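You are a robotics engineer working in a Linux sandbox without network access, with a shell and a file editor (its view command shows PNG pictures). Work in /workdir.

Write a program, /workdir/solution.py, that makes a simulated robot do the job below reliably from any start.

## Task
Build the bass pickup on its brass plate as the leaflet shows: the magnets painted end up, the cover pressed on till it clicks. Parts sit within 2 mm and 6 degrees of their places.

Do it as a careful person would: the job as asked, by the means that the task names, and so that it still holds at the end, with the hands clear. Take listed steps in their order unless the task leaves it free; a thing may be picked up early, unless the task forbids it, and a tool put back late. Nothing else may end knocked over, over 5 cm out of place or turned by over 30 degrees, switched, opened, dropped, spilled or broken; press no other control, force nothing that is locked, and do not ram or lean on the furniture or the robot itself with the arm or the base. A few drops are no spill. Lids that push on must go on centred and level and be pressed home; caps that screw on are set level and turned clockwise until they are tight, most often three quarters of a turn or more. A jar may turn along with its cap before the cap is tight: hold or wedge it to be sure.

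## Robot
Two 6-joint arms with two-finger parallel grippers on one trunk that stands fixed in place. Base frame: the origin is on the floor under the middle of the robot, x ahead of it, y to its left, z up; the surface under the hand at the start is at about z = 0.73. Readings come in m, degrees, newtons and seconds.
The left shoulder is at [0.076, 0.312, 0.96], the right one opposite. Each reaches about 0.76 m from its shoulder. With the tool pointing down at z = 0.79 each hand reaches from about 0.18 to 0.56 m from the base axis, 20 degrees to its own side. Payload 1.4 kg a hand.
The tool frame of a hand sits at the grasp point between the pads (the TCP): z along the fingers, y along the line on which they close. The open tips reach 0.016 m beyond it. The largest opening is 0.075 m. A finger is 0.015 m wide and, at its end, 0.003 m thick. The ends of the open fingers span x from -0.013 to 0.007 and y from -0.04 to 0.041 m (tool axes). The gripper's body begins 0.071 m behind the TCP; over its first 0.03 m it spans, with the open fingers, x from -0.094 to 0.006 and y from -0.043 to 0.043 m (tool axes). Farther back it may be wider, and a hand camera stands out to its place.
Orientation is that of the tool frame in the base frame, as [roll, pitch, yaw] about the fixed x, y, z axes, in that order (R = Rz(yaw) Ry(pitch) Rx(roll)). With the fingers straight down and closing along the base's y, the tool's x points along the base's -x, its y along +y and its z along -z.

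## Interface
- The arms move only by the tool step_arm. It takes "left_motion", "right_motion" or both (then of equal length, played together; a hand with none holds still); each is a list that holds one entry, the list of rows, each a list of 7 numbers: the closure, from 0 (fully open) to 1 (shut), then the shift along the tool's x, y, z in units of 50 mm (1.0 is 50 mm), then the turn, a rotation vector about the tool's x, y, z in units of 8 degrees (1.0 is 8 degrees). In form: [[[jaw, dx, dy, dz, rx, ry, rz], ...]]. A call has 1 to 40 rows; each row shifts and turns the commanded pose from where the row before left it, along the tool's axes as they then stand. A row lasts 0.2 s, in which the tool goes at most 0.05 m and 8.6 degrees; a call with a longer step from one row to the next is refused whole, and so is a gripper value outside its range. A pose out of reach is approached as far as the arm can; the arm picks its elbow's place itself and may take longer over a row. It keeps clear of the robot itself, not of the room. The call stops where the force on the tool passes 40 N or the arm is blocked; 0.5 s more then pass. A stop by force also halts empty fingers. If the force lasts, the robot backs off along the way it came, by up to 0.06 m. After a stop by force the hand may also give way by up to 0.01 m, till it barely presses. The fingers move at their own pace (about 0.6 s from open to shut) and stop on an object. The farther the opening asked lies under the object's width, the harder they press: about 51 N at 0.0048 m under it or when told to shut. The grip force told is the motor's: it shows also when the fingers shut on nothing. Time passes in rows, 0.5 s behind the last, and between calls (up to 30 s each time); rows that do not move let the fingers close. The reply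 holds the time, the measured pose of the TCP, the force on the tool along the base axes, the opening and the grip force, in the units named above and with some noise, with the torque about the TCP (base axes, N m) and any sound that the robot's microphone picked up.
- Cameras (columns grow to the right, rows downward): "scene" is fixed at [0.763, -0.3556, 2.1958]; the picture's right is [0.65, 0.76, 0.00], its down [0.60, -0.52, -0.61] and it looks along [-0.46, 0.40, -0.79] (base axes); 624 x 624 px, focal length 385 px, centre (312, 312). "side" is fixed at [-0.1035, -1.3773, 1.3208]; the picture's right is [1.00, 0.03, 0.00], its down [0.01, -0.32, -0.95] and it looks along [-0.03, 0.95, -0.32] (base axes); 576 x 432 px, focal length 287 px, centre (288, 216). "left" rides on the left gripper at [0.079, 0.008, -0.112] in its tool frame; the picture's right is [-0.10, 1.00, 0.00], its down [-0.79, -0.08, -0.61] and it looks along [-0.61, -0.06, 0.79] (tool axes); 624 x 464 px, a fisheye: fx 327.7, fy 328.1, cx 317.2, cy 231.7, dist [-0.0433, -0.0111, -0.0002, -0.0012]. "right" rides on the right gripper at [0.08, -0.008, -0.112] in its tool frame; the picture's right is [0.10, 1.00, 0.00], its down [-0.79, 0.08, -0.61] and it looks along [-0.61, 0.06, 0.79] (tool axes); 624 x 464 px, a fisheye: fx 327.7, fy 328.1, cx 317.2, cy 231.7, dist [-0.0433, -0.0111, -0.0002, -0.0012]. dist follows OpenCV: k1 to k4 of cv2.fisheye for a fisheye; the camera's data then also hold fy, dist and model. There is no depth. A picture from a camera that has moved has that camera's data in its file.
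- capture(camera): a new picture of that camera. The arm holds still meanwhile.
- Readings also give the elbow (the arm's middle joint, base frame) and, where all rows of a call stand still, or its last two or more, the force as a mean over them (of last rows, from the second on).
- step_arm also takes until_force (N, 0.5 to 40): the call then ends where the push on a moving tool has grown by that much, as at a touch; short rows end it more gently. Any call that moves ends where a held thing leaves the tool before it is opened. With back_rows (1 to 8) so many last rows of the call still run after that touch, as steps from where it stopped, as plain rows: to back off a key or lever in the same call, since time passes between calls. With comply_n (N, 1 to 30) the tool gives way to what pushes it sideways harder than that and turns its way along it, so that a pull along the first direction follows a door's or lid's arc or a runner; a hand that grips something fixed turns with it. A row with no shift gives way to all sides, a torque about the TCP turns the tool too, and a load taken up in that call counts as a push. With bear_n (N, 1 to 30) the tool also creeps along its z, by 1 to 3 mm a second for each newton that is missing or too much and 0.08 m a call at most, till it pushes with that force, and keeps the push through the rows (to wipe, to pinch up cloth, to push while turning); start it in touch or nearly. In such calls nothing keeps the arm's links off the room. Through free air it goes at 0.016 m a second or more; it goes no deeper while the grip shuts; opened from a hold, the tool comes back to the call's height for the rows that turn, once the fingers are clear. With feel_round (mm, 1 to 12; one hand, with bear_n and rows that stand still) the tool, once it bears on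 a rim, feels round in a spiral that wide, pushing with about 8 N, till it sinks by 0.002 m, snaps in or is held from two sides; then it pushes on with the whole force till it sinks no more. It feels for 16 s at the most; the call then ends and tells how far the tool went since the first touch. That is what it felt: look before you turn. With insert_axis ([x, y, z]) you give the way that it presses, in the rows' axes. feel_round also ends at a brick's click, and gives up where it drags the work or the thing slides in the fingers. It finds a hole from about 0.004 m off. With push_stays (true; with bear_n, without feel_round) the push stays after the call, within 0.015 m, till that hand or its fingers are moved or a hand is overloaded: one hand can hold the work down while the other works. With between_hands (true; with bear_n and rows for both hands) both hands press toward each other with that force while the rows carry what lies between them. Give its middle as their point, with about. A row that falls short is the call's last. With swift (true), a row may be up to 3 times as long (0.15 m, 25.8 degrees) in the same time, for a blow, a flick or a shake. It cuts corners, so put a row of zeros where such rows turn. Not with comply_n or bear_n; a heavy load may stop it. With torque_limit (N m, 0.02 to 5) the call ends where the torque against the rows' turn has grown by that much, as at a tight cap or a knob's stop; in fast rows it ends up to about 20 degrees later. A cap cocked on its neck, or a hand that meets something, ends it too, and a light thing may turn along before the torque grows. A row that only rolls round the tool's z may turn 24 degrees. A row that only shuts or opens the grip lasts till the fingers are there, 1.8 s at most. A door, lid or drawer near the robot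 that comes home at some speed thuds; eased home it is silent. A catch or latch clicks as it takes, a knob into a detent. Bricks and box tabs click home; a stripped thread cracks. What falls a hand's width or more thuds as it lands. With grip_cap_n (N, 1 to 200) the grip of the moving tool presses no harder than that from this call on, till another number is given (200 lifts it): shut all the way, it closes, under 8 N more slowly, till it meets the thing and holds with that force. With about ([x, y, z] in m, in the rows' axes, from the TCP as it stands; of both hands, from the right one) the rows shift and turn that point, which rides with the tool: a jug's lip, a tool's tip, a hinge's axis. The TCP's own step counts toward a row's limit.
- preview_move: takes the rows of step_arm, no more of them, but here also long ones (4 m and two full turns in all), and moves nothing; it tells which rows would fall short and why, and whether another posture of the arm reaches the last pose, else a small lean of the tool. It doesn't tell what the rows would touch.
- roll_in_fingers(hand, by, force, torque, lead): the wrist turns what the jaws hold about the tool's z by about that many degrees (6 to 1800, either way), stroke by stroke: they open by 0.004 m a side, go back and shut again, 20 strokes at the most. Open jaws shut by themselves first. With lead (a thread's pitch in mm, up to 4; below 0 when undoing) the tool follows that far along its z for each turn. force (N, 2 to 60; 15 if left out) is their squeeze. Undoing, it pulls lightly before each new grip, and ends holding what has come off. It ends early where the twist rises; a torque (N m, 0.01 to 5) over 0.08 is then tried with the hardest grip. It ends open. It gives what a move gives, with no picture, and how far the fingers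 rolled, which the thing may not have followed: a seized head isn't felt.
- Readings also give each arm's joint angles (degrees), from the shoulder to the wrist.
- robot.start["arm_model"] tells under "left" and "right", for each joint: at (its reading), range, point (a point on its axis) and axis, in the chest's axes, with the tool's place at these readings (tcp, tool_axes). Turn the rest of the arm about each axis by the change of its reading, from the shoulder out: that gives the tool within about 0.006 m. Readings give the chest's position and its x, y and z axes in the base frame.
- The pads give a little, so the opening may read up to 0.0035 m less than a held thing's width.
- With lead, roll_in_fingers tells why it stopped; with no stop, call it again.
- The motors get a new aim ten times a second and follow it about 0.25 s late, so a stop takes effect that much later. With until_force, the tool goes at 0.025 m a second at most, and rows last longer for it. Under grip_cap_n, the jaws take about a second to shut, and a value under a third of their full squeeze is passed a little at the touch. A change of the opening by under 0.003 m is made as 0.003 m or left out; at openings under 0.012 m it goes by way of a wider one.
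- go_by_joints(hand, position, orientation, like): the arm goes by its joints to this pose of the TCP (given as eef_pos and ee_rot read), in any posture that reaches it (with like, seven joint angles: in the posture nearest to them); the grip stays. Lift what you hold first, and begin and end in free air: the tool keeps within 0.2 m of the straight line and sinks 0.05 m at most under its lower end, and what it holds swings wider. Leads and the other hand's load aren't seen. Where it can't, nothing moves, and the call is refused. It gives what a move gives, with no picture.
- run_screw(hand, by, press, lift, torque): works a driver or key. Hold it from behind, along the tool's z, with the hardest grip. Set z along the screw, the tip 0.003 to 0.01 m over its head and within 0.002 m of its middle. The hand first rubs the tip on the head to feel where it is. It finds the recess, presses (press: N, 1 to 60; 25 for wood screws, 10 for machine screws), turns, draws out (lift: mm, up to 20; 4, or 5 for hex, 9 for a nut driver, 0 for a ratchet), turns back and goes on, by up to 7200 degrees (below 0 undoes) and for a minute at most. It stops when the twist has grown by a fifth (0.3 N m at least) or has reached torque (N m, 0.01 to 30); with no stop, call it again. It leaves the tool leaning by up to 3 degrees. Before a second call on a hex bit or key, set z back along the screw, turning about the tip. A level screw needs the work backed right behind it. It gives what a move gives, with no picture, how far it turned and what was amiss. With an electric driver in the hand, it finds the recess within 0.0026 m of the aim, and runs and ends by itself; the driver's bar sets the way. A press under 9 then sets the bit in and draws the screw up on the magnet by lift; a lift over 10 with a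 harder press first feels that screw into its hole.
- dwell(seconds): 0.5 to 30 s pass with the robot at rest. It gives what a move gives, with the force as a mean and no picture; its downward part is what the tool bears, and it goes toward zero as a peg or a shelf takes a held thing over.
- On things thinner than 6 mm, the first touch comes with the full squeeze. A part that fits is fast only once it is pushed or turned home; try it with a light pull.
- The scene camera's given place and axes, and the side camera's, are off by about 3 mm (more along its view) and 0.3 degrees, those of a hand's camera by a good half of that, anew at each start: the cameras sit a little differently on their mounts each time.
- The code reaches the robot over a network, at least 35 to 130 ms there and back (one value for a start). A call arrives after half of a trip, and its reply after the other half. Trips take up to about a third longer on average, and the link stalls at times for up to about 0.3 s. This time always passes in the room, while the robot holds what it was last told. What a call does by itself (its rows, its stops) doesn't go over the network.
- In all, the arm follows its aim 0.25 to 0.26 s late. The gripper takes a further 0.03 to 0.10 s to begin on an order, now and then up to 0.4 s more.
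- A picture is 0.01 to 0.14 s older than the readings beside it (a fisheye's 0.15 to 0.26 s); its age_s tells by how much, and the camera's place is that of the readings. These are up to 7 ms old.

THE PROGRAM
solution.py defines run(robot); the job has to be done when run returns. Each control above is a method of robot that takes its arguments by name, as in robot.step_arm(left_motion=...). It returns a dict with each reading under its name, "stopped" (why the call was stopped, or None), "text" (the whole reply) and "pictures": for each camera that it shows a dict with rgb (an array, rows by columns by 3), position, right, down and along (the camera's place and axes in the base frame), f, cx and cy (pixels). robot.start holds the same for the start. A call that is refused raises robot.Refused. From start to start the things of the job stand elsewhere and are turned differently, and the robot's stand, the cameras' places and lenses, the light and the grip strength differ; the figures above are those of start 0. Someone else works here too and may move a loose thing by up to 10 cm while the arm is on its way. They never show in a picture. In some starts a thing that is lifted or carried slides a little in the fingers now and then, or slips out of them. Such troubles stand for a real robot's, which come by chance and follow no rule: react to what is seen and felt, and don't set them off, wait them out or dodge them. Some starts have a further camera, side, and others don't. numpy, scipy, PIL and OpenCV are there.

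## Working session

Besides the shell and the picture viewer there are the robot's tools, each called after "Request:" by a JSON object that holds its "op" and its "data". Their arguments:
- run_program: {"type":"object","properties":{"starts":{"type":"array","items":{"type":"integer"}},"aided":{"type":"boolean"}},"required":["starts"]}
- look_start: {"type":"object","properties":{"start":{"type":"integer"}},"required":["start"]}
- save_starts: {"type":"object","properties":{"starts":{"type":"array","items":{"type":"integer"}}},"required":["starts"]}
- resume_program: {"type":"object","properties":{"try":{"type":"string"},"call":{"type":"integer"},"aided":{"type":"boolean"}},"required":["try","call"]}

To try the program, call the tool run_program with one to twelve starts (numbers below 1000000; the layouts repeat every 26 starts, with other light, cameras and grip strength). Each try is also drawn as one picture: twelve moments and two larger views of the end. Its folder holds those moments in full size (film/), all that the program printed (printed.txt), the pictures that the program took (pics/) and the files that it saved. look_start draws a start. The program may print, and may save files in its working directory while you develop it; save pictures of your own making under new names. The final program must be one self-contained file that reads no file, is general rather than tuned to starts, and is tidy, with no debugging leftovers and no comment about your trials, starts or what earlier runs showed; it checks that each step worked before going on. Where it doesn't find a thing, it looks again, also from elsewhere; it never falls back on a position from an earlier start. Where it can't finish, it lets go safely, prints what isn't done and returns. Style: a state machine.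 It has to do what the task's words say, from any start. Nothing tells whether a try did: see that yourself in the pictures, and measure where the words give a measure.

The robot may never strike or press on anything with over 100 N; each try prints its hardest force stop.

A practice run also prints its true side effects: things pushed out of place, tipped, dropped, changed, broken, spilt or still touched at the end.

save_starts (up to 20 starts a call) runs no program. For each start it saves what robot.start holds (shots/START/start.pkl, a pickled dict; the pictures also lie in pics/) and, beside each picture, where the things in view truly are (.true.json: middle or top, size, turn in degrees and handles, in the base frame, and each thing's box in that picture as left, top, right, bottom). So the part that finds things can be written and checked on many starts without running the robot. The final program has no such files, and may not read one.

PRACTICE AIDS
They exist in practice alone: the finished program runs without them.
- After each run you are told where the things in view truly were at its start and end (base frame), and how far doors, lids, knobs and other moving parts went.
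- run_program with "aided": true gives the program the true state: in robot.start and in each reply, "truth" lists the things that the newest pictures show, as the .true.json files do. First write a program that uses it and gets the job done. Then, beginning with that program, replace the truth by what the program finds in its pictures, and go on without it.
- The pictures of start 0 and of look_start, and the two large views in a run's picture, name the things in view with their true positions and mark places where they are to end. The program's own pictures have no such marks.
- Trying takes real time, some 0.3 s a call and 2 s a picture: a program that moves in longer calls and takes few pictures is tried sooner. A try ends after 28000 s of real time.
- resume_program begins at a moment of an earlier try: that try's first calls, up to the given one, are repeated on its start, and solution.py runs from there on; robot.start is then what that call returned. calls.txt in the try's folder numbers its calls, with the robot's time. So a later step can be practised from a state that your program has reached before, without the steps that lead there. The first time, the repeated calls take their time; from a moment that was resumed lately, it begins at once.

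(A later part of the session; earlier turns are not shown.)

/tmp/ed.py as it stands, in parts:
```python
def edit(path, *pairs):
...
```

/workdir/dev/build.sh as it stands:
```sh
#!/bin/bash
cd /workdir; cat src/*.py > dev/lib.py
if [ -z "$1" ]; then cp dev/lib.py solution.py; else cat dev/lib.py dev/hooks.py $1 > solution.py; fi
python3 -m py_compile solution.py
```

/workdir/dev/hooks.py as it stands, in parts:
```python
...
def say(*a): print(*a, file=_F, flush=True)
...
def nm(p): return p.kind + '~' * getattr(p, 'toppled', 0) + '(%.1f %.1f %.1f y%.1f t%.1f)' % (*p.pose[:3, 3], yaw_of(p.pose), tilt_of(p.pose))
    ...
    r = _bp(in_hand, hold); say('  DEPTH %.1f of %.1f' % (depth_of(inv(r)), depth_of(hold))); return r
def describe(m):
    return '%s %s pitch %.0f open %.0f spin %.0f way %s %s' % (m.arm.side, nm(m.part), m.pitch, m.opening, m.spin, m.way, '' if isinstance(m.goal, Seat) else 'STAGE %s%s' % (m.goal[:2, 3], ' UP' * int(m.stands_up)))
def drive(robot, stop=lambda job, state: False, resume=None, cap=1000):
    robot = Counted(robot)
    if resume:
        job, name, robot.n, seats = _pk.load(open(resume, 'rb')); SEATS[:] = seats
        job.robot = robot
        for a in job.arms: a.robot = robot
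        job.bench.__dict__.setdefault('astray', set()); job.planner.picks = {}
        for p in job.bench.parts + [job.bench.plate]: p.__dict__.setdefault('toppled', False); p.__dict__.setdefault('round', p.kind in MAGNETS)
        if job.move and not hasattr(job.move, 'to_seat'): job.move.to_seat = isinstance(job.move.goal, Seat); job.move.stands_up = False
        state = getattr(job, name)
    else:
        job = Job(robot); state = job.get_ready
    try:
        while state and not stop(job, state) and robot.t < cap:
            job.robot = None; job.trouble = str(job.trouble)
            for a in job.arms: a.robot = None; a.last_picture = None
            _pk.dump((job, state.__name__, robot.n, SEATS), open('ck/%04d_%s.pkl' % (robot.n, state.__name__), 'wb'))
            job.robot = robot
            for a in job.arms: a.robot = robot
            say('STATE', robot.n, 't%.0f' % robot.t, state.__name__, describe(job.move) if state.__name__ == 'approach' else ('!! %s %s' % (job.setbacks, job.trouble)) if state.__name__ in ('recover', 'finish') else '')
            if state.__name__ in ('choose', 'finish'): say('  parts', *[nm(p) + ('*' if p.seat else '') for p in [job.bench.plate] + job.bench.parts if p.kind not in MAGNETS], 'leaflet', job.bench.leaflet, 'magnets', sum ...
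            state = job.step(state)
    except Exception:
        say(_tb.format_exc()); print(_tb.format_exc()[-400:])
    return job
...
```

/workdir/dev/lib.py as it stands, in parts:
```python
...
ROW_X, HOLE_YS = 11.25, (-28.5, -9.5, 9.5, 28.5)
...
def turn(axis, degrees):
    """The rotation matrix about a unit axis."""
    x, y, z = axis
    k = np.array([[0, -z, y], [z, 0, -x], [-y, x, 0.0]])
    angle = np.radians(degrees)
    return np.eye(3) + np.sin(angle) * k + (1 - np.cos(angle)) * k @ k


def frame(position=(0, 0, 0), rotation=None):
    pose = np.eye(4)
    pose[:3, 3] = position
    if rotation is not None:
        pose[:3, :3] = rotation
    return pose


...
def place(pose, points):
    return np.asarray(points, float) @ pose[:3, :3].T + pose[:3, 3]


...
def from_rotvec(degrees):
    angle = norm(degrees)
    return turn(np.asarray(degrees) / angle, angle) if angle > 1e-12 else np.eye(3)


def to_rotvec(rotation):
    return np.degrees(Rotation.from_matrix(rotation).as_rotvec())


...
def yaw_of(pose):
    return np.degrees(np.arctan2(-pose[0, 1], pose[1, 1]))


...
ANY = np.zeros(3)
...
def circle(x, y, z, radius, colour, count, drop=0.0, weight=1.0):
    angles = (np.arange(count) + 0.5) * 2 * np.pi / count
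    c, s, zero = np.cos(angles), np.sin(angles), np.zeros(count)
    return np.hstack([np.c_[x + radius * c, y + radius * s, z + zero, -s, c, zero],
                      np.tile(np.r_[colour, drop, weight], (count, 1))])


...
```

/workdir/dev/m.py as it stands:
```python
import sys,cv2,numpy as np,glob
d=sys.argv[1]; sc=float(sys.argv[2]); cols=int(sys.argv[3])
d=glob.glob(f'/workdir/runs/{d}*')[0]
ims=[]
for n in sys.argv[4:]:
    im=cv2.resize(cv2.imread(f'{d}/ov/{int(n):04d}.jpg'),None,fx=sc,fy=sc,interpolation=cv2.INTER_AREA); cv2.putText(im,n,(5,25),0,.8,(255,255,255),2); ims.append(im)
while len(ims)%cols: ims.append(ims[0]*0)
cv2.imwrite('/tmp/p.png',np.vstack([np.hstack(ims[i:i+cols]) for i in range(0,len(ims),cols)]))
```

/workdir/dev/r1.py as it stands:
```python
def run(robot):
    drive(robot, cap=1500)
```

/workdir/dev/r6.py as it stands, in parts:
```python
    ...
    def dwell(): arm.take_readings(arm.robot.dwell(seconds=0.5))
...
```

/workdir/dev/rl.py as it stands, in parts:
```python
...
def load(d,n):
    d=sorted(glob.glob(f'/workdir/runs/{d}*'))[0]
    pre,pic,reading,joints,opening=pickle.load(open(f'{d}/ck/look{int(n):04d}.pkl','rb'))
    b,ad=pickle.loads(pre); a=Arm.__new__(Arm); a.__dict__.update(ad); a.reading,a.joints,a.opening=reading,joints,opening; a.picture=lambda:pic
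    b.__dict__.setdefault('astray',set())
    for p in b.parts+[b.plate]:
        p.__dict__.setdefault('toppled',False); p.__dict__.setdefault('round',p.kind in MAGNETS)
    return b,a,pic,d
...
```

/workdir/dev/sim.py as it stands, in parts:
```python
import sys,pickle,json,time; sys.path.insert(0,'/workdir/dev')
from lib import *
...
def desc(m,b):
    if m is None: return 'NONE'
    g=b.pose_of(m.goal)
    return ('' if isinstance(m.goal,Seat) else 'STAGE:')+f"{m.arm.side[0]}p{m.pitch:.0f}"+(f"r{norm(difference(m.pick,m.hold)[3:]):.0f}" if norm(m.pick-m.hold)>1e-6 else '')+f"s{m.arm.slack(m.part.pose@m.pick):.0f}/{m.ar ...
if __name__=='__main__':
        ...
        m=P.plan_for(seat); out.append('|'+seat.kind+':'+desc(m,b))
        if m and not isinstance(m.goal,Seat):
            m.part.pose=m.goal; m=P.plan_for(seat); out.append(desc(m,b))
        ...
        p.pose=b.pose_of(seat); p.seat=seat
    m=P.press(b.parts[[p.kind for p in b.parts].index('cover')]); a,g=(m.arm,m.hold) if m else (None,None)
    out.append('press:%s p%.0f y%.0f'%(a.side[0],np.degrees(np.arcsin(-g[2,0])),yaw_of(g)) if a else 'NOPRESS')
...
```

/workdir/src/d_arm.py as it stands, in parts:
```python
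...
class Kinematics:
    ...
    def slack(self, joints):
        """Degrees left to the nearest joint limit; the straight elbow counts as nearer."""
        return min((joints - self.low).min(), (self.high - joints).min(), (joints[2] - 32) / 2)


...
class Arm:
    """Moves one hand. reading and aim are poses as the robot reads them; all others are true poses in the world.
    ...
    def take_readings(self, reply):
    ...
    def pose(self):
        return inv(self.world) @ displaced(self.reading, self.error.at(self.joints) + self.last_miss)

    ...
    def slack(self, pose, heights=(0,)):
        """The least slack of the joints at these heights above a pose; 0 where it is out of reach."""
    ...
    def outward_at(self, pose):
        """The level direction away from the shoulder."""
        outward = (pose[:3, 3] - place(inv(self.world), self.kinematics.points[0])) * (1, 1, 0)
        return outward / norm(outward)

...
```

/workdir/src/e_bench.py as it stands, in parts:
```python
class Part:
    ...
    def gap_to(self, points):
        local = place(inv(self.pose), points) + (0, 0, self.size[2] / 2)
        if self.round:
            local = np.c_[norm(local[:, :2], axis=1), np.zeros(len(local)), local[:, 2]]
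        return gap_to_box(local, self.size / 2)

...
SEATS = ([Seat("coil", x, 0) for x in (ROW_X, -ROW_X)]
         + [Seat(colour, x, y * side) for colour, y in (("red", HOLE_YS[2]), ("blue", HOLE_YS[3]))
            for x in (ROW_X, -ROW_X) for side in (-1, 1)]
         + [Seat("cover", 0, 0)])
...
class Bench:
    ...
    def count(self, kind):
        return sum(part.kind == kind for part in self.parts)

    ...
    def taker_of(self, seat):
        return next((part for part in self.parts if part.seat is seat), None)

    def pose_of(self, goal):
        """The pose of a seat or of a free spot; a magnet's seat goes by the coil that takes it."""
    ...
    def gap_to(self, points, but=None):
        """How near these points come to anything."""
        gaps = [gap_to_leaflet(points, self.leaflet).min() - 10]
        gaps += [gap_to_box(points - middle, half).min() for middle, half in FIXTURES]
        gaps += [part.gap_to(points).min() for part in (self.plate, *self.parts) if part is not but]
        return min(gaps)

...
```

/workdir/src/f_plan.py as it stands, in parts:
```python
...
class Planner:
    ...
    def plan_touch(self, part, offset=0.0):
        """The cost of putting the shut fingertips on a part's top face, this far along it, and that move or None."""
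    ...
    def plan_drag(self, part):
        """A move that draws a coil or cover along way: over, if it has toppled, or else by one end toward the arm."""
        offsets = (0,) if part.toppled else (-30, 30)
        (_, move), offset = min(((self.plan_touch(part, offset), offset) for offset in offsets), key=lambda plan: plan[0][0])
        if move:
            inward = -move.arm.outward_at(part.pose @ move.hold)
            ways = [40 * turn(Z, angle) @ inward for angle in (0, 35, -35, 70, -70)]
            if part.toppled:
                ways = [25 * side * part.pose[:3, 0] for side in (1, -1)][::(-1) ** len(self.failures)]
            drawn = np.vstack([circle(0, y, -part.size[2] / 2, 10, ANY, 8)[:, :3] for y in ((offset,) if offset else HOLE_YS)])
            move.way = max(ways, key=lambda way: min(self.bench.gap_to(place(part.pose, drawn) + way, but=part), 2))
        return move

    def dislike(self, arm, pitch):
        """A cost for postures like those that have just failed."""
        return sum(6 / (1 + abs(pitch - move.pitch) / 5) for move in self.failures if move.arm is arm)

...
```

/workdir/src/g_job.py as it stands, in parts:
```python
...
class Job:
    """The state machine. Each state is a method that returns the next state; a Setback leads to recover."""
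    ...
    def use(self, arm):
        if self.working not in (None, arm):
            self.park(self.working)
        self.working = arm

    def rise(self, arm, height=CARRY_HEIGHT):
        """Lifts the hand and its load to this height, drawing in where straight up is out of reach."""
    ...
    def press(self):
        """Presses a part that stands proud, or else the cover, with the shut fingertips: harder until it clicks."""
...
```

```bash
cd /workdir && python3 - <<'E'
import sys,re; sys.path.insert(0,'/workdir/dev'); from ed import edit
edit('src/f_plan.py',
(("        offsets = (0,) if part.toppled else (-30, 30)","    def dislike(self"),'''        plans = {offset: self.plan_touch(part, offset) for offset in ((0,) if part.toppled else (-30, 30))}
        offset = min(plans, key=lambda offset: plans[offset][0])
        move = plans[offset][1]
        if move and part.toppled:
            across = 25 * (-1) ** len(self.failures) * part.pose[:3, 0]
            ways, stretch = (across, -across), HOLE_YS
        elif move:
            inward = -40 * move.arm.outward_at(part.pose @ move.hold)
            ways, stretch = [turn(Z, angle) @ inward for angle in (0, 35, -35, 70, -70)], [offset]
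        else:
            return None
        drawn = place(part.pose, np.vstack([circle(0, y, -part.size[2] / 2, 10, ANY, 8)[:, :3] for y in stretch]))
        move.way = max(ways, key=lambda way: min(self.bench.gap_to(drawn + way, but=part), 2))
        return move

'''))
for f in ('src/d_arm.py','src/g_job.py'):
    s=open(f).read(); s=re.sub(r'\b(self|arm)\.outward\b',r'\1.flank',s); open(f,'w').write(s)
edit('dev/sim.py',("    g=b.pose_of(m.goal)\n","    if m.goal is None: return f'DRAG {m.arm.side} p{m.pitch} at {(m.part.pose@m.hold)[:3,3]} yaw {yaw_of(m.part.pose@m.hold):.0f} way {m.way} slack {m.arm.slack(m.part.pose@m.hold):.0f}'\n    g=b.pose_of(m.goal)\n"),
("if m and not isinstance(m.goal,Seat):","if m and m.goal is not None and not isinstance(m.goal,Seat):"),
("m=P.press(b.parts[[p.kind for p in b.parts].index('cover')]);","m=P.plan_touch(b.parts[[p.kind for p in b.parts].index('cover')])[1];"))
edit('dev/hooks.py',("def describe(m):\n","def describe(m):\n    if m.goal is None: return '%s %s pitch %.0f at %s way %s' % (m.arm.side, nm(m.part), m.pitch, (m.part.pose @ m.hold)[:3, 3], m.way)\n"),
("if state.__name__ == 'approach' else","if state.__name__ in ('approach', 'drag') else"),
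("        for a in job.arms: a.robot = robot\n        job.bench","        for a in job.arms: a.robot = robot; a.flank = 1 if a.side == 'left' else -1\n        job.bench"))
E
dev/build.sh dev/r1.py; python3 dev/sim.py 7 11 0 5; python3 dev/t15.py coil 018_start4 73 77
```

```text
7 (550, 100) |coil:lp-24r12s8/11 |coil:DRAG right p42 at [  92.9 -230.8   31. ] yaw 15 way [-38.4 -11.2   0. ] slack 18 |cover:lp36s17/14 press:l p-8 y90 insp:l p20 y-30 58s
11 (550, 0) |coil:rp42s19/5 |coil:lp-24s38/5 |cover:rp-24s24/5 press:r p28 y30 insp:r p30 y30 6s
0 (550, -50) |coil:rp42s26/10 |coil:rp-16s27/9 |cover:rp36s38/11 press:r p28 y30 insp:r p20 y30 6s
5 (500, 100) |coil:lp20s14/18 |coil:lp28r6s13/25 |cover:lp-24s17/16 press:l p-0 y-90 insp:l p20 y-30 5s
73 [ 26. -12.] -6 -> coil(24.1 -10.5 21.7 y-4.0 t0.4) 23 102 d212
73 [234.  74.] -12 -> coil(241.5 75.8 5.7 y-16.3 t25.0) 43 152 d352
73 [28. 18.] -0 -> coil(25.6 16.8 13.5 y0.6 t25.1) 16 99 d220
73 [-48.  40.] -12 -> coil(-46.8 38.1 14.4 y-11.5 t25.7) 37 122 d217
  found ['coil~(-52.8 11.4 21.0 y-11.6 t0.0)'] 1.4s
77 [ 26. -12.] -6 -> coil(27.4 -11.5 13.7 y-3.3 t0.4) 15 113 d221
77 [236.  92.] -12 -> coil(245.0 95.0 5.1 y-17.0 t3.2) 67 152 d353
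77 [ 172. -140.] -0 -> coil(177.4 -143.7 4.4 y2.2 t26.0) 34 98 d327
77 [ 226. -168.] 12 -> coil(230.3 -171.8 4.6 y9.0 t25.1) 21 89 d371
  found ['coil~(-53.0 11.4 21.0 y-11.6 t0.0)'] 1.3s
```

```bash
cd /workdir && cat > dev/drop.py <<'E'
RNG = None; SPAN = (0.3, 1.0); TIMES = 1
def play(self, aims, **options):
    k = getattr(self, 'drop_at', None)
    if k is None: return _play(self, aims, **options)
    self.drop_at = None; rows, commanded = [], self.aim; k = min(int(k * len(aims)), len(aims) - 1); aims = aims[:k + 5]
    if len(aims) > 40: _play(self, aims[:-30]); k -= len(aims) - 30; aims = aims[-30:]; commanded = self.aim
    c = round(1 - (self.load.size[0] + 10) / 75, 3)
    for i, aim in enumerate(aims):
        step = inv(commanded) @ aim; row = np.round(np.r_[step[:3, 3] / 50, to_rotvec(step[:3, :3]) / 8], 3)
        commanded = commanded @ frame(row[:3] * 50, from_rotvec(row[3:] * 8)); rows.append([1.0 if i < k else c] + row.tolist())
    self.take_readings(self.robot.step_arm(**{self.side + "_motion": [rows]})); self.aim = commanded; self.closure = c
    self.take_readings(self.robot.dwell(seconds=0.7))
    say('DROPPED', self.load.kind, 'at row', k, 'of', len(aims), 'hand', self.pose[:3, 3])
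_play = Arm.play; Arm.play = play
DONE = []; _travel = Job.travel
def travel(self, arm, pose):
    global RNG
    RNG = RNG or np.random.default_rng(int(abs(arm.joints.sum()) * 1000))
    m = self.move
    if arm.load and m.to_seat and SEATS.index(m.goal) in DROPS and DONE.count(SEATS.index(m.goal)) < TIMES:
        DONE.append(SEATS.index(m.goal)); self.use(arm); self.rise(arm); arm.drop_at = RNG.uniform(*SPAN)
    _travel(self, arm, pose)
Job.travel = travel
E
cat dev/drop.py - > dev/r11.py <<'E'
DROPS = (0, 1)
def run(robot):
    drive(robot, cap=700, stop=lambda job, state: job.bench.taker_of(SEATS[1]))
E
dev/build.sh dev/r11.py
```

```text
(no output)
```

Request:
{"op": "run_program", "data": {"starts": [33,20,21,22,23,24,25,26], "aided": true}}

```text
start 33: the program ran to its end; ended at 598 s after 342 calls; force stops 0; side effects: none; picture: runs/026_start33/film.png
truly, at the start (base frame, m): wound coil middle [0.656, -0.101, 0.742], turned -109.0 degrees; wound coil middle [0.56, -0.035, 0.746], turned -95.0 degrees; blue pole magnet middle [0.574, 0.247, 0.748], turned -90.0 degrees; red pole magnet middle [0.574, 0.279, 0.749], turned -90.0 degrees; red pole magnet middle [0.526, 0.215, 0.749], turned -90.0 degrees; blue pole magnet middle [0.526, 0.279, 0.748], turned -90.0 degrees; blue pole magnet middle [0.574, 0.215, 0.748], turned -90.0 degrees; red pole magnet middle [0.574, 0.183, 0.749], turned -90.0 degrees; red pole magnet middle [0.526, 0.247, 0.749], turned -90.0 degrees; blue pole magnet middle [0.526, 0.183, 0.748], turned -90.0 degrees; black pickup cover middle [0.498, -0.035, 0.747], turned -87.0 degrees; pickup kit board middle [0.55, 0.1, 0.738], turned -90.0 degrees; brass pickup plate middle [0.55, 0.1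, 0.743], turned -90.0 degrees
truly, at the end (base frame, m): wound coil middle [0.54, 0.1, 0.749], turned 90.0 degrees; wound coil middle [0.562, 0.1, 0.749], turned -90.0 degrees; blue pole magnet middle [0.574, 0.247, 0.748], turned -90.0 degrees; red pole magnet middle [0.574, 0.279, 0.749], turned -90.0 degrees; red pole magnet middle [0.526, 0.215, 0.749], turned -90.0 degrees; blue pole magnet middle [0.526, 0.279, 0.748], turned -90.0 degrees; blue pole magnet middle [0.574, 0.215, 0.748], turned -90.0 degrees; red pole magnet middle [0.574, 0.183, 0.749], turned -90.0 degrees; red pole magnet middle [0.526, 0.247, 0.749], turned -90.0 degrees; blue pole magnet middle [0.526, 0.183, 0.748], turned -90.0 degrees; black pickup cover middle [0.501, -0.034, 0.747], turned -87.0 degrees; brass pickup plate middle [0.551, 0.1, 0.743], turned -90.0 degrees; pickup kit board middle [0.55, 0.1, 0.738], turned -90.0 degrees; pickup leaflet middle [0.863, 0.112, 0.863], turned -90.0 degrees

start 20: the program ran to its end; ended at 405 s after 256 calls; force stops 0; side effects: none; picture: runs/026_start20/film.png
truly, at the start (base frame, m): wound coil middle [0.456, 0.086, 0.746], turned 53.0 degrees; wound coil middle [0.536, -0.272, 0.742], turned -4.0 degrees; blue pole magnet middle [0.574, 0.097, 0.748], turned -90.0 degrees; red pole magnet middle [0.574, 0.129, 0.749], turned -90.0 degrees; blue pole magnet middle [0.526, 0.129, 0.748], turned -90.0 degrees; red pole magnet middle [0.526, 0.097, 0.749], turned -90.0 degrees; black pickup cover middle [0.498, -0.185, 0.747], turned -87.0 degrees; brass pickup plate middle [0.55, -0.05, 0.743], turned -90.0 degrees; pickup kit board middle [0.55, -0.05, 0.738], turned -90.0 degrees; yellow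 band t-shirt middle [0.655, 0.414, 0.765], its own corners (two of the hem, then the upper outer ends) [[0.65, 0.333, 0.732], [0.632, 0.409, 0.731], [0.753, 0.43, 0.731], [0.582, 0.353, 0.733]], the middle of its top edge [0.708, 0.506, 0.732], 17% lying open
truly, at the end (base frame, m): wound coil middle [0.562, -0.051, 0.749], turned 90.0 degrees; wound coil middle [0.539, -0.051, 0.749], turned 90.0 degrees; blue pole magnet middle [0.574, 0.097, 0.748], turned -90.0 degrees; red pole magnet middle [0.574, 0.129, 0.749], turned -90.0 degrees; red pole magnet middle [0.526, 0.065, 0.749], turned -90.0 degrees; blue pole magnet middle [0.526, 0.129, 0.748], turned -90.0 degrees; blue pole magnet middle [0.574, 0.065, 0.748], turned -90.0 degrees; red pole magnet middle [0.574, 0.033, 0.749], turned -90.0 degrees; red pole magnet middle [0.526, 0.097, 0.749], turned -90.0 degrees; blue pole magnet middle [0.526, 0.033, 0.748], turned -90.0 degrees; black pickup cover middle [0.498, -0.185, 0.747], turned -87.0 degrees; brass pickup plate middle [0.55, -0.05, 0.743], turned -90.0 degrees; pickup kit board middle [0.55, -0.05, 0.738], turned -90.0 degrees; pickup leaflet middle [0.856, -0.102, 0.863], turned -92.0 degrees; yellow band t-shirt middle [0.655, 0.414, 0.765], its own corners (two of the hem, then the upper outer ends) [[0.65, 0.333, 0.732], [0.632, 0.409, 0.731], [0.753, 0.43, 0.731], [0.582, 0.353, 0.733]], the middle of its top edge [0.708, 0.506, 0.732], 17% lying open; red scrap dish middle [0.555, -0.098, 0.39], turned -90.0 degrees

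start 21: the program ran to its end; ended at 224 s after 167 calls; force stops 0; side effects: none; picture: runs/026_start21/film.png
truly, at the start (base frame, m): wound coil middle [0.578, -0.104, 0.746], turned 87.0 degrees; wound coil middle [0.51, -0.235, 0.746], turned -95.0 degrees; blue pole magnet middle [0.524, 0.047, 0.748], turned -90.0 degrees; red pole magnet middle [0.524, 0.079, 0.749], turned -90.0 degrees; red pole magnet middle [0.476, 0.015, 0.749], turned -90.0 degrees; blue pole magnet middle [0.476, 0.079, 0.748], turned -90.0 degrees; blue pole magnet middle [0.524, 0.015, 0.748], turned -90.0 degrees; red pole magnet middle [0.476, 0.047, 0.749], turned -90.0 degrees; blue pole magnet middle [0.476, -0.017, 0.748], turned -90.0 degrees; black pickup cover middle [0.419, -0.303, 0.746], turned 68.0 degrees; brass pickup plate middle [0.5, -0.1, 0.743], turned -90.0 degrees; pickup kit board middle [0.5, -0.1, 0.738], turned -90.0 degrees; yellow band t-shirt middle [0.605, 0.364, 0.765], its own corners (two of the hem, then the upper outer ends) [[0.6, 0.283, 0.732], [0.582, 0.359, 0.731], [0.703, 0.38, 0.731], [0.532, 0.303, 0.733]], the middle of its top edge [0.658, 0.456, 0.732], 17% lying open
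truly, at the end (base frame, m): wound coil middle [0.511, -0.101, 0.749], turned 90.0 degrees; wound coil middle [0.489, -0.1, 0.749], turned 90.0 degrees; blue pole magnet middle [0.524, 0.047, 0.748], turned -90.0 degrees; red pole magnet middle [0.524, 0.079, 0.749], turned -90.0 degrees; red pole magnet middle [0.476, 0.015, 0.749], turned -90.0 degrees; blue pole magnet middle [0.476, 0.079, 0.748], turned -90.0 degrees; blue pole magnet middle [0.524, 0.015, 0.748], turned -90.0 degrees; red pole magnet middle [0.524, -0.017, 0.749], turned -90.0 degrees; red pole magnet middle [0.476, 0.047, 0.749], turned -90.0 degrees; blue pole magnet middle [0.476, -0.017, 0.748], turned -90.0 degrees; black pickup cover middle [0.419, -0.303, 0.746], turned 68.0 degrees; brass pickup plate middle [0.5, -0.1, 0.743], turned -90.0 degrees; pickup kit board middle [0.5, -0.1, 0.738], turned -90.0 degrees; pickup leaflet middle [0.783, -0.142, 0.863], turned -93.0 degrees; yellow band t-shirt middle [0.605, 0.364, 0.765], its own corners (two of the hem, then the upper outer ends) [[0.6, 0.283, 0.732], [0.582, 0.359, 0.731], [0.703, 0.38, 0.731], [0.532, 0.303, 0.733]], the middle of its top edge [0.658, 0.456, 0.732], 17% lying open; red scrap dish middle [0.505, -0.148, 0.39], turned -90.0 degrees

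start 22: the program ran to its end; ended at 185 s after 135 calls; force stops 0; side effects: none; picture: runs/026_start22/film.png
truly, at the start (base frame, m): wound coil middle [0.638, -0.033, 0.746], turned 45.0 degrees; wound coil middle [0.517, -0.114, 0.746], turned 86.0 degrees; red pole magnet middle [0.574, 0.179, 0.749], turned -90.0 degrees; red pole magnet middle [0.526, 0.115, 0.749], turned -90.0 degrees; blue pole magnet middle [0.526, 0.179, 0.748], turned -90.0 degrees; red pole magnet middle [0.526, 0.147, 0.749], turned -90.0 degrees; black pickup cover middle [0.498, -0.223, 0.745], turned -77.0 degrees; brass pickup plate middle [0.55, 0.0, 0.743], turned -90.0 degrees; pickup kit board middle [0.55, 0.0, 0.738], turned -90.0 degrees
truly, at the end (base frame, m): wound coil middle [0.561, 0.0, 0.749], turned 90.0 degrees; wound coil middle [0.539, 0.0, 0.749], turned 90.0 degrees; blue pole magnet middle [0.574, 0.147, 0.748], turned -90.0 degrees; red pole magnet middle [0.574, 0.179, 0.749], turned -90.0 degrees; red pole magnet middle [0.526, 0.115, 0.749], turned -90.0 degrees; blue pole magnet middle [0.526, 0.179, 0.748], turned -90.0 degrees; blue pole magnet middle [0.574, 0.115, 0.748], turned -90.0 degrees; red pole magnet middle [0.574, 0.083, 0.749], turned -90.0 degrees; red pole magnet middle [0.526, 0.147, 0.749], turned -90.0 degrees; blue pole magnet middle [0.526, 0.083, 0.748], turned -90.0 degrees; black pickup cover middle [0.498, -0.223, 0.745], turned -77.0 degrees; brass pickup plate middle [0.55, 0.0, 0.743], turned -90.0 degrees; pickup kit board middle [0.55, 0.0, 0.738], turned -90.0 degrees; pickup leaflet middle [0.829, 0.048, 0.863], turned -96.0 degrees; new diaphragm middle [0.51, 0.045, 0.388], turned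 -90.0 degrees; red scrap dish middle [0.555, -0.048, 0.39], turned -90.0 degrees

start 23: the program ran to its end; ended at 704 s after 360 calls; force stops 0; side effects: none; picture: runs/026_start23/film.png
truly, at the start (base frame, m): wound coil middle [0.591, -0.173, 0.741], turned 11.0 degrees; wound coil middle [0.46, -0.174, 0.737], turned 178.0 degrees; blue pole magnet middle [0.524, 0.197, 0.748], turned -90.0 degrees; red pole magnet middle [0.524, 0.229, 0.749], turned -90.0 degrees; red pole magnet middle [0.476, 0.165, 0.749], turned -90.0 degrees; blue pole magnet middle [0.476, 0.229, 0.748], turned -90.0 degrees; blue pole magnet middle [0.524, 0.165, 0.748], turned -90.0 degrees; red pole magnet middle [0.524, 0.133, 0.749], turned -90.0 degrees; red pole magnet middle [0.476, 0.197, 0.749], turned -90.0 degrees; blue pole magnet middle [0.476, 0.133, 0.748], turned -90.0 degrees; black pickup cover middle [0.464, -0.079, 0.747], turned 0.0 degrees; pickup kit board middle [0.5, 0.05, 0.738], turned -90.0 degrees; brass pickup plate middle [0.5, 0.05, 0.743], turned -90.0 degrees; orange cloth middle [0.669, -0.364, 0.749], its own corners [[0.575, -0.398, 0.731], [0.646, -0.443, 0.731], [0.696, -0.329, 0.753], [0.62, -0.337, 0.731]], 22% lying open; yellow band t-shirt middle [0.605, 0.514, 0.765], its own corners (two of the hem, then the upper outer ends) [[0.6, 0.433, 0.732], [0.582, 0.509, 0.731], [0.703, 0.53, 0.731], [0.532, 0.453, 0.733]], the middle of its top edge [0.658, 0.606, 0.732], 17% lying open; orange pick tin middle [0.45, -0.41, 0.552], turned -95.0 degrees
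truly, at the end (base frame, m): wound coil middle [0.513, 0.054, 0.749], turned 90.0 degrees; wound coil middle [0.512, -0.02, 0.763], turned -120.0 degrees; blue pole magnet middle [0.525, 0.201, 0.748], turned -89.0 degrees; red pole magnet middle [0.525, 0.233, 0.749], turned -90.0 degrees; red pole magnet middle [0.477, 0.168, 0.749], turned -90.0 degrees; blue pole magnet middle [0.477, 0.232, 0.748], turned -90.0 degrees; blue pole magnet middle [0.525, 0.169, 0.748], turned -89.0 degrees; red pole magnet middle [0.525, 0.137, 0.749], turned -89.0 degrees; red pole magnet middle [0.477, 0.2, 0.749], turned -90.0 degrees; blue pole magnet middle [0.477, 0.136, 0.748], turned -90.0 degrees; black pickup cover middle [0.467, -0.076, 0.747], turned 0.0 degrees; yellow band t-shirt middle [0.605, 0.514, 0.765], its own corners (two of the hem, then the upper outer ends) [[0.6, 0.433, 0.732], [0.582, 0.509, 0.731], [0.703, 0.53, 0.731], [0.532, 0.453, 0.733]], the middle of its top edge [0.658, 0.606, 0.732], 17% lying open; pickup kit board middle [0.502, 0.054, 0.738], turned -90.0 degrees; brass pickup plate middle [0.502, 0.054, 0.743], turned -90.0 degrees; pickup leaflet middle [0.787, 0.077, 0.863], turned -84.0 degrees; orange pick tin middle [0.45, -0.41, 0.552], turned -95.0 degrees
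truly, parts that move: white order box left side turns from 90 (shut) to 0 (open) degrees: 0 at the start, 0 to 0 on the way, 0 at the end

start 24: the program ran to its end; ended at 435 s after 272 calls; force stops 0; side effects: none; picture: runs/026_start24/film.png
truly, at the start (base frame, m): wound coil middle [0.588, 0.099, 0.746], turned -156.0 degrees; wound coil middle [0.519, -0.096, 0.746], turned -140.0 degrees; red pole magnet middle [0.476, 0.165, 0.749], turned -90.0 degrees; blue pole magnet middle [0.476, 0.229, 0.748], turned -90.0 degrees; red pole magnet middle [0.476, 0.197, 0.749], turned -90.0 degrees; black pickup cover middle [0.419, -0.114, 0.747], turned 3.0 degrees; brass pickup plate middle [0.5, 0.05, 0.743], turned -90.0 degrees; pickup kit board middle [0.5, 0.05, 0.738], turned -90.0 degrees
truly, at the end (base frame, m): wound coil middle [0.512, 0.051, 0.749], turned 90.0 degrees; wound coil middle [0.49, 0.05, 0.749], turned -90.0 degrees; red pole magnet middle [0.476, 0.165, 0.749], turned -90.0 degrees; blue pole magnet middle [0.476, 0.229, 0.748], turned -90.0 degrees; blue pole magnet middle [0.524, 0.165, 0.748], turned -90.0 degrees; red pole magnet middle [0.524, 0.133, 0.749], turned -90.0 degrees; red pole magnet middle [0.476, 0.197, 0.749], turned -90.0 degrees; blue pole magnet middle [0.476, 0.133, 0.748], turned -90.0 degrees; black pickup cover middle [0.419, -0.114, 0.747], turned 3.0 degrees; brass pickup plate middle [0.5, 0.05, 0.743], turned -90.0 degrees; pickup kit board middle [0.5, 0.05, 0.738], turned -90.0 degrees; pickup leaflet middle [0.792, 0.081, 0.863], turned -92.0 degrees; yellow band t-shirt middle [0.605, 0.514, 0.765], its own corners (two of the hem, then the upper outer ends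) [[0.601, 0.433, 0.732], [0.582, 0.509, 0.731], [0.703, 0.53, 0.731], [0.532, 0.453, 0.733]], the middle of its top edge [0.658, 0.606, 0.732], 17% lying open; orange cloth middle [0.669, -0.364, 0.749], its own corners [[0.575, -0.398, 0.731], [0.646, -0.443, 0.731], [0.696, -0.329, 0.753], [0.62, -0.337, 0.731]], 22% lying open

start 25: the program ran to its end; ended at 219 s after 150 calls; force stops 0; side effects: none; picture: runs/026_start25/film.png
truly, at the start (base frame, m): wound coil middle [0.594, -0.033, 0.746], turned -52.0 degrees; wound coil middle [0.51, -0.135, 0.746], turned -95.0 degrees; red pole magnet middle [0.524, 0.179, 0.749], turned -90.0 degrees; red pole magnet middle [0.476, 0.115, 0.749], turned -90.0 degrees; blue pole magnet middle [0.476, 0.179, 0.748], turned -90.0 degrees; red pole magnet middle [0.524, 0.083, 0.749], turned -90.0 degrees; red pole magnet middle [0.476, 0.147, 0.749], turned -90.0 degrees; blue pole magnet middle [0.476, 0.083, 0.748], turned -90.0 degrees; black pickup cover middle [0.414, -0.175, 0.747], turned -58.0 degrees; brass pickup plate middle [0.5, 0.0, 0.743], turned -90.0 degrees; pickup kit board middle [0.5, 0.0, 0.738], turned -90.0 degrees; yellow band t-shirt middle [0.605, 0.464, 0.765], its own corners (two of the hem, then the upper outer ends) [[0.6, 0.383, 0.732], [0.582, 0.459, 0.731], [0.703, 0.48, 0.731], [0.532, 0.403, 0.733]], the middle of its top edge [0.658, 0.556, 0.732], 17% lying open
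truly, at the end (base frame, m): wound coil middle [0.511, -0.001, 0.749], turned -90.0 degrees; wound coil middle [0.488, -0.001, 0.749], turned -90.0 degrees; blue pole magnet middle [0.524, 0.147, 0.748], turned -90.0 degrees; red pole magnet middle [0.524, 0.179, 0.749], turned -90.0 degrees; red pole magnet middle [0.476, 0.115, 0.749], turned -90.0 degrees; blue pole magnet middle [0.476, 0.179, 0.748], turned -90.0 degrees; blue pole magnet middle [0.524, 0.115, 0.748], turned -90.0 degrees; red pole magnet middle [0.524, 0.083, 0.749], turned -90.0 degrees; red pole magnet middle [0.476, 0.147, 0.749], turned -90.0 degrees; blue pole magnet middle [0.476, 0.083, 0.748], turned -90.0 degrees; black pickup cover middle [0.414, -0.175, 0.747], turned -58.0 degrees; brass pickup plate middle [0.5, 0.0, 0.743], turned -90.0 degrees; pickup kit board middle [0.5, 0.0, 0.738], turned -90.0 degrees; pickup leaflet middle [0.801, -0.064, 0.863], turned -92.0 degrees; orange pick tin middle [0.45, -0.46, 0.552], turned -95.0 degrees; orange cloth middle [0.669, -0.414, 0.749], its own corners [[0.575, -0.448, 0.731], [0.646, -0.493, 0.731], [0.696, -0.379, 0.753], [0.62, -0.387, 0.731]], 22% lying open

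start 26: the program ran to its end; ended at 189 s after 129 calls; force stops 0; side effects: none; picture: runs/026_start26/film.png
truly, at the start (base frame, m): wound coil middle [0.458, 0.086, 0.746], turned -101.0 degrees; wound coil middle [0.461, -0.276, 0.744], turned -76.0 degrees; red pole magnet middle [0.574, 0.129, 0.749], turned -90.0 degrees; red pole magnet middle [0.526, 0.065, 0.749], turned -90.0 degrees; blue pole magnet middle [0.526, 0.129, 0.748], turned -90.0 degrees; red pole magnet middle [0.526, 0.097, 0.749], turned -90.0 degrees; black pickup cover middle [0.542, -0.277, 0.744], turned 177.0 degrees; brass pickup plate middle [0.55, -0.05, 0.743], turned -90.0 degrees; pickup kit board middle [0.55, -0.05, 0.738], turned -90.0 degrees
truly, at the end (base frame, m): wound coil middle [0.562, -0.05, 0.749], turned -90.0 degrees; wound coil middle [0.539, -0.05, 0.749], turned 90.0 degrees; blue pole magnet middle [0.574, 0.097, 0.748], turned -90.0 degrees; red pole magnet middle [0.574, 0.129, 0.749], turned -90.0 degrees; red pole magnet middle [0.526, 0.065, 0.749], turned -90.0 degrees; blue pole magnet middle [0.526, 0.129, 0.748], turned -90.0 degrees; blue pole magnet middle [0.574, 0.065, 0.748], turned -90.0 degrees; red pole magnet middle [0.574, 0.033, 0.749], turned -90.0 degrees; red pole magnet middle [0.526, 0.097, 0.749], turned -90.0 degrees; blue pole magnet middle [0.526, 0.033, 0.748], turned -90.0 degrees; black pickup cover middle [0.542, -0.277, 0.744], turned 177.0 degrees; brass pickup plate middle [0.55, -0.05, 0.743], turned -90.0 degrees; pickup kit board middle [0.55, -0.05, 0.738], turned -90.0 degrees; pickup leaflet middle [0.834, 0.029, 0.863], turned -92.0 degrees; yellow band t-shirt middle [0.655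, 0.414, 0.765], its own corners (two of the hem, then the upper outer ends) [[0.65, 0.333, 0.732], [0.632, 0.409, 0.731], [0.753, 0.43, 0.731], [0.582, 0.353, 0.733]], the middle of its top edge [0.708, 0.506, 0.732], 17% lying open; orange cloth middle [0.719, -0.464, 0.749], its own corners [[0.625, -0.498, 0.731], [0.696, -0.543, 0.731], [0.746, -0.429, 0.753], [0.67, -0.437, 0.731]], 22% lying open
```

```bash
cd /workdir; for d in runs/026_*; do echo "== $d"; grep -E "STATE.*(approach|drag|recover|survey|set_down|place_anew|finish)|STRAY|DROPPED|TRUTH|Error|TEXT|LOST|GONE" $d/log.txt | cut -c1-150 | head -40; done
```

```text
== runs/026_start20
STATE 13 t19 survey 
STATE 18 t28 approach right coil(-14.6 -225.7 9.6 y-93.9 t32.2) pitch 42 open 30 spin 0 way None 
 look 22 r ok corr [ 3.12 -5.84 -0.96  1.25  0.9  -0.92] op 29.7 board:112/183,..318..,123/168 cover:45/153,..14..,36/164 coil:18/152,..14..,23/152  [
STATE 22 t42 survey 
 look 26 r ok corr [ 1.11  0.27 -0.05  0.09  0.03  0.26] op 74.8 board:154/167,153/167 coil:19/152,..14..,20/152  ['GONE coil(-18.7 -238.6 9.0 y84.5 t
STATE 26 t54 approach right coil(-14.5 -225.8 8.5 y85.9 t31.7) pitch 42 open 30 spin -180 way None 
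DROPPED coil at row 19 of 22 hand [ 13.31 -10.83  58.25]
STATE 53 t103 recover !! 1.5 the coil part slipped out
STATE 53 t103 survey 
STATE 57 t112 approach right coil(-94.2 136.1 14.0 y-36.5 t0.1) pitch 36 open 35 spin 0 way None 
STATE 90 t160 approach right coil(52.1 -51.6 14.1 y-11.9 t0.2) pitch -24 open 35 spin 0 way None 
STATE 146 t222 recover !! 1 the grip on the coil part is amiss
STATE 147 t223 approach right coil(51.3 -51.2 15.0 y-11.7 t0.9) pitch -24 open 35 spin 0 way None 
DROPPED coil at row 5 of 6 hand [-11.19  -4.85  60.27]
STATE 168 t246 recover !! 2 the coil part slipped out
STATE 168 t246 survey 
STATE 172 t250 drag right coil~(-28.9 -12.5 22.9 y-4.8 t0.0) pitch 0 at [-28.33 -13.06  39.9 ] way [-24.91   2.08  -0.  ]
STATE 183 t278 survey 
STATE 187 t289 drag right coil~(-54.3 -14.5 21.0 y-2.9 t0.0) pitch 0 at [-54.52 -13.76  38.  ] way [-24.97   1.25  -0.  ]
STATE 198 t312 survey 
STATE 202 t316 drag right coil~(-85.8 -19.0 21.0 y-4.6 t0.0) pitch 10 at [-84.39 -21.53  38.78] way [24.92 -1.99  0.  ]
STATE 212 t344 survey 
STATE 216 t354 approach right coil(-77.2 -20.1 13.9 y-1.8 t0.6) pitch 28 open 35 spin 0 way None 
== runs/026_start21
STATE 13 t18 approach right coil(77.7 -4.2 14.0 y-3.6 t2.0) pitch -24 open 35 spin 0 way None 
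 look 21 r ok corr [-0.43  1.96 -0.27  0.07  0.07  0.22] op 35.1 board:263/279,263/278 plate:95/95 coil:10/152,..14..,36/152  ['GONE coil(78.0 -4.1 13
STATE 21 t32 survey 
STATE 27 t39 approach right coil(46.8 -30.8 13.6 y-3.5 t0.5) pitch -24 open 35 spin 0 way None 
DROPPED coil at row 3 of 4 hand [12.73 -6.87 54.42]
STATE 48 t63 recover !! 1.5 the coil part slipped out
STATE 48 t63 survey 
STATE 52 t67 approach right coil(28.1 -11.7 16.7 y6.2 t0.4) pitch -24 open 35 spin 0 way None 
STATE 82 t102 approach right coil(9.8 -135.1 14.0 y-4.6 t2.7) pitch 0 open 35 spin -180 way None 
DROPPED coil at row 29 of 30 hand [-9.61  0.22 63.62]
STATE 119 t147 recover !! 1 the coil part slipped out
STATE 119 t147 survey 
STATE 123 t156 drag right coil~(-24.7 -6.3 22.9 y-1.7 t0.0) pitch 0 at [-24.86  -5.59  39.9 ] way [-24.99   0.73  -0.  ]
STATE 133 t178 survey 
STATE 137 t187 approach right coil(-46.6 -7.8 14.3 y3.4 t1.9) pitch 10 open 35 spin 0 way None 
== runs/026_start22
STATE 13 t19 approach right coil(87.7 -33.2 14.0 y-45.4 t1.5) pitch 42 open 35 spin 0 way None 
DROPPED coil at row 8 of 12 hand [ 10.55 -11.64  59.62]
STATE 35 t53 recover !! 1 the coil part slipped out
STATE 35 t53 survey 
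STATE 39 t62 approach right coil(47.9 -31.9 13.6 y-15.5 t0.4) pitch 42 open 35 spin 0 way None 
STATE 74 t109 approach right coil(-32.8 -114.3 14.1 y-3.6 t0.2) pitch -24 open 35 spin 0 way None 
DROPPED coil at row 6 of 8 hand [-10.46  -8.22  66.08]
STATE 96 t138 recover !! 1 the coil part slipped out
STATE 96 t138 survey 
STATE 100 t142 approach right coil(-20.1 -36.4 18.9 y-1.7 t23.0) pitch -24 open 35 spin 0 way None 
== runs/026_start23
STATE 13 t18 approach right coil(-42.1 -223.3 8.9 y-92.6 t2.6) pitch 42 open 35 spin 0 way None 
  TRUTH moved black pickup cover [464. -79. 747.] [466. -78. 747.]
  TRUTH moved pickup kit board [500.  50. 738.] [502.  52. 738.]
 look 57 r LOST corr [-0.1   0.41  0.1   0.   -0.    0.1 ] op 20.7 board:84/101,79/100  
 look 62 r LOST corr [0. 0. 0. 0. 0. 0.] op 21.0 board:71/86,60/73  
  TRUTH moved black pickup cover [466. -78. 747.] [467. -76. 747.]
  TRUTH moved pickup kit board [502.  52. 738.] [502.  54. 738.]
STATE 69 t81 recover !! 1 the grip on the coil part is amiss
STATE 71 t84 approach right coil(90.9 -226.1 8.4 y-79.8 t26.2) pitch 48 open 35 spin 0 way None STAGE [-68. 130.]
 look 75 r ok corr [-1.73  4.26 -1.81  0.07  0.64  0.22] op 34.7 board:132/139,132/137 cover:82/92 coil:43/152,..14..,29/152  ['GONE coil(90.9 -226.1 
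STATE 75 t118 approach right coil(83.8 -226.2 5.7 y-81.5 t0.7) pitch 48 open 30 spin 0 way None STAGE [-68. 130.]
STATE 95 t172 set_down 
 look 98 r LOST corr [-0.  -0.1  0.   0.   0.   0. ] op 20.7 board:131/194,133/196 coil:94/116,37/116 load coil(-69.5 130.0 27.0 y0.1 t0.2) [-12.98   
 look 103 r LOST corr [-0.3   0.21 -0.1  -0.   -0.    0.  ] op 34.7 board:140/200,141/203  
STATE 103 t185 approach left coil(-68.0 130.0 14.0 y-0.0 t0.0) pitch -24 open 35 spin 0 way None 
 look 109 l ok corr [-1.84 -5.27 -1.36  0.11 -0.71  0.17] op 35.0 board:173/249,..83..,223/252 coil:8/152,..14..,29/152  ['GONE coil(-68.0 130.0 14.0 
STATE 109 t200 approach left coil(-65.2 56.8 13.9 y1.4 t0.7) pitch -24 open 35 spin -180 way None 
DROPPED coil at row 19 of 24 hand [-64.41  14.81  71.85]
STATE 130 t236 recover !! 3.5 the coil part slipped out
STATE 130 t236 survey 
STATE 134 t240 approach left coil(-77.0 25.9 15.2 y86.3 t2.4) pitch 20 open 35 spin 0 way None 
STATE 167 t288 approach right coil(-41.8 -222.2 3.6 y-90.4 t0.3) pitch 28 open 35 spin 0 way None 
DROPPED coil at row 15 of 20 hand [ -1.74 -23.99  67.68]
STATE 200 t329 recover !! 1 the coil part slipped out
STATE 200 t329 survey 
STATE 254 t454 recover !! 4 not found: coil
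STATE 254 t454 survey 
STATE 307 t579 recover !! 7 not found: coil
STATE 307 t579 survey 
== runs/026_start24
STATE 13 t20 approach left coil(87.8 48.8 14.0 y-65.7 t2.0) pitch 42 open 35 spin -180 way None 
   TEXT 28 stopped in row 4 (left hand): the held thing left the tool; the commanded pose is now the measured one ['stopped in row 4 (left hand): the 
STATE 28 t46 recover !! 1 stopped in row 4 (left hand): the held thing left the tool; the commanded pose is now the measured one
STATE 28 t46 survey 
STATE 32 t51 approach left coil(83.7 52.5 13.4 y-63.0 t0.9) pitch 36 open 35 spin -180 way None 
DROPPED coil at row 21 of 26 hand [11.88 19.32 59.84]
STATE 53 t89 recover !! 2 the coil part slipped out
STATE 53 t89 survey 
STATE 117 t221 recover !! 5 not found: coil
STATE 117 t221 survey 
STATE 138 t259 approach left coil(38.7 24.2 14.6 y21.9 t4.3) pitch 28 open 35 spin 0 way None 
STATE 171 t306 approach right coil(19.0 -146.4 13.6 y-50.0 t0.8) pitch 28 open 35 spin 0 way None 
DROPPED coil at row 4 of 9 hand [  0.59 -37.    64.72]
STATE 214 t357 recover !! 1 the coil part slipped out
STATE 214 t357 survey 
STATE 227 t377 approach right coil(16.2 -99.0 13.5 y-33.3 t1.3) pitch 28 open 35 spin 0 way None 
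== runs/026_start25
STATE 13 t19 approach left coil(94.7 -33.0 12.9 y36.6 t1.3) pitch 42 open 35 spin 0 way None 
DROPPED coil at row 10 of 11 hand [ 8.71 11.87 50.92]
STATE 40 t57 recover !! 1 the coil part slipped out
STATE 40 t57 survey 
STATE 44 t67 approach right coil(7.8 15.1 19.2 y21.9 t19.8) pitch 28 open 35 spin 0 way None 
STATE 90 t135 approach right coil(10.1 -134.3 13.7 y-5.0 t0.2) pitch 20 open 35 spin 0 way None 
 look 94 r ok corr [-0.39  2.44  2.47  0.23 -0.23 -0.07] op 35.0 board:182/228,..83..,214/229 coil:11/152,..14..,8/152 cover:164/192  ['GONE coil(10.1
STATE 94 t139 approach right coil(61.6 -152.3 14.1 y-5.1 t0.7) pitch 28 open 35 spin 0 way None 
DROPPED coil at row 9 of 10 hand [-13.35  -9.36  61.7 ]
STATE 115 t166 recover !! 1.5 the coil part slipped out
STATE 115 t166 survey 
STATE 119 t175 approach left coil(-32.4 -14.7 16.5 y1.2 t0.9) pitch 28 open 35 spin 0 way None 
== runs/026_start26
STATE 13 t18 approach right coil(-92.2 136.1 14.0 y-10.6 t1.4) pitch 36 open 35 spin 0 way None 
DROPPED coil at row 7 of 10 hand [ 11.43 -10.49  57.61]
STATE 35 t52 recover !! 1 the coil part slipped out
STATE 35 t52 survey 
STATE 39 t62 approach right coil(-51.6 32.9 16.0 y9.0 t21.7) pitch 42 open 30 spin 0 way None 
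STATE 69 t107 approach right coil(-87.6 -229.1 7.5 y14.0 t7.4) pitch 28 open 35 spin -180 way None 
DROPPED coil at row 24 of 29 hand [-33.24 -72.18  76.68]
STATE 90 t138 recover !! 1 the coil part slipped out
STATE 90 t138 survey 
STATE 94 t145 approach right coil(-54.2 -100.1 14.4 y-54.4 t0.6) pitch 28 open 35 spin 0 way None 
== runs/026_start33
STATE 13 t18 survey 
STATE 18 t29 drag right coil~(96.2 -197.8 15.5 y-18.4 t0.0) pitch 42 at [  87.07 -200.29   32.14] way [23.72 -7.91  0.  ]
STATE 29 t58 survey 
STATE 33 t66 approach left coil(11.1 -135.1 13.7 y-5.2 t0.7) pitch -24 open 30 spin 0 way None 
DROPPED coil at row 2 of 7 hand [ 12.46 -12.24  65.58]
STATE 55 t105 recover !! 2 the coil part slipped out
STATE 55 t105 survey 
STATE 67 t124 approach left coil(11.7 -100.5 14.0 y-4.2 t1.6) pitch -24 open 35 spin 0 way None 
STATE 97 t171 approach right coil(122.6 -204.4 4.5 y-11.0 t0.8) pitch 48 open 38 spin 0 way None STAGE [-62.   0.]
   TEXT 120 stopped in row 5 (right hand): the held thing left the tool; the commanded pose is now the measured one ['stopped in row 5 (right hand): t
STATE 120 t243 recover !! 1 stopped in row 5 (right hand): the held thing left the tool; the commanded pose is now the measured one
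STATE 120 t243 survey 
STATE 124 t252 approach right coil(116.5 -208.3 4.2 y-0.9 t2.2) pitch 54 open 50 spin 0 way None STAGE [-62.   0.]
STATE 156 t332 set_down 
 look 164 r LOST corr [-0.52  0.21 -0.32  0.    0.05  0.19] op 34.7 board:88/120,80/109 cover:42/136,..14..,27/119  
  TRUTH moved black pickup cover [498. -35. 747.] [501. -34. 747.]
STATE 164 t346 approach left coil(-62.0 0.0 14.0 y-0.0 t0.0) pitch 0 open 35 spin -180 way None 
 look 170 l ok corr [-0.39 -0.97  0.22  0.21  0.24 -0.01] op 35.0 board:259/278,275/294 plate:70/71 coil:151/152,..15..,6/152  ['GONE coil(-62.0 0.0 1
STATE 170 t359 approach left coil(-56.1 10.7 14.0 y-2.3 t1.1) pitch 0 open 35 spin -180 way None 
DROPPED coil at row 25 of 30 hand [-13.86  -3.81  63.4 ]
STATE 192 t392 recover !! 3.0 the coil part slipped out
STATE 192 t392 survey 
STATE 196 t396 approach left coil(-52.1 0.5 15.2 y-20.1 t2.2) pitch -8 open 35 spin 0 way None 
STATE 286 t526 recover !! 4.0 a coil doesn't go onto its pins
STATE 288 t529 place_anew 
STATE 295 t535 set_down 
STATE 303 t547 approach left coil(-61.4 1.6 13.6 y-0.0 t0.3) pitch 20 open 35 spin 0 way None 
```

```bash
cd /workdir && sed -n 1,16p runs/026_start20/log.txt | cut -c1-330; python3 dev/m.py 026_start20 0.5 3 18 22 26
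```

```text
STATE 0 t0 get_ready 
STATE 6 t7 find_kit 
STATE 13 t19 choose 
  parts plate(0.0 0.0 2.6 y-0.0 t0.0) cover(-52.6 -134.8 16.9 y3.2 t0.6) coil(-94.2 136.1 14.0 y-36.5 t0.1) leaflet 209.9 magnets 8
STATE 13 t19 survey 
 look 18 r ok corr [ 4.42  1.61  0.29  0.07 -0.15 -0.12] op 75.1 board:160/175,..83..,159/174 cover:165/196,..14..,89/197  
STATE 18 t28 choose 
  parts plate(0.0 0.0 2.6 y-0.0 t0.0) cover(-52.1 -134.8 15.7 y3.0 t0.3) coil(-94.2 136.1 14.0 y-36.5 t0.1) coil(-14.6 -225.7 9.6 y-93.9 t32.2) leaflet 209.9 magnets 8
STATE 18 t28 approach right coil(-14.6 -225.7 9.6 y-93.9 t32.2) pitch 42 open 30 spin 0 way None 
 look 22 r ok corr [ 3.12 -5.84 -0.96  1.25  0.9  -0.92] op 29.7 board:112/183,..318..,123/168 cover:45/153,..14..,36/164 coil:18/152,..14..,23/152  ['GONE cover(-52.1 -134.8 15.7 y3.0 t0.3)', 'GONE coil(-14.6 -225.7 9.6 y-93.9 t32.2)']
STATE 22 t42 choose 
  parts plate(0.0 0.0 2.6 y-0.0 t0.0) coil(-94.2 136.1 14.0 y-36.5 t0.1) coil(-18.7 -238.6 9.0 y84.5 t31.3) leaflet 209.9 magnets 8
STATE 22 t42 survey 
 look 26 r ok corr [ 1.11  0.27 -0.05  0.09  0.03  0.26] op 74.8 board:154/167,153/167 coil:19/152,..14..,20/152  ['GONE coil(-18.7 -238.6 9.0 y84.5 t31.3)']
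STATE 26 t54 choose 
  parts plate(0.0 0.0 2.6 y-0.0 t0.0) coil(-94.2 136.1 14.0 y-36.5 t0.1) cover(-51.9 -135.2 16.3 y3.1 t1.2) coil(-14.5 -225.8 8.5 y85.9 t31.7) leaflet 209.9 magnets 8
```

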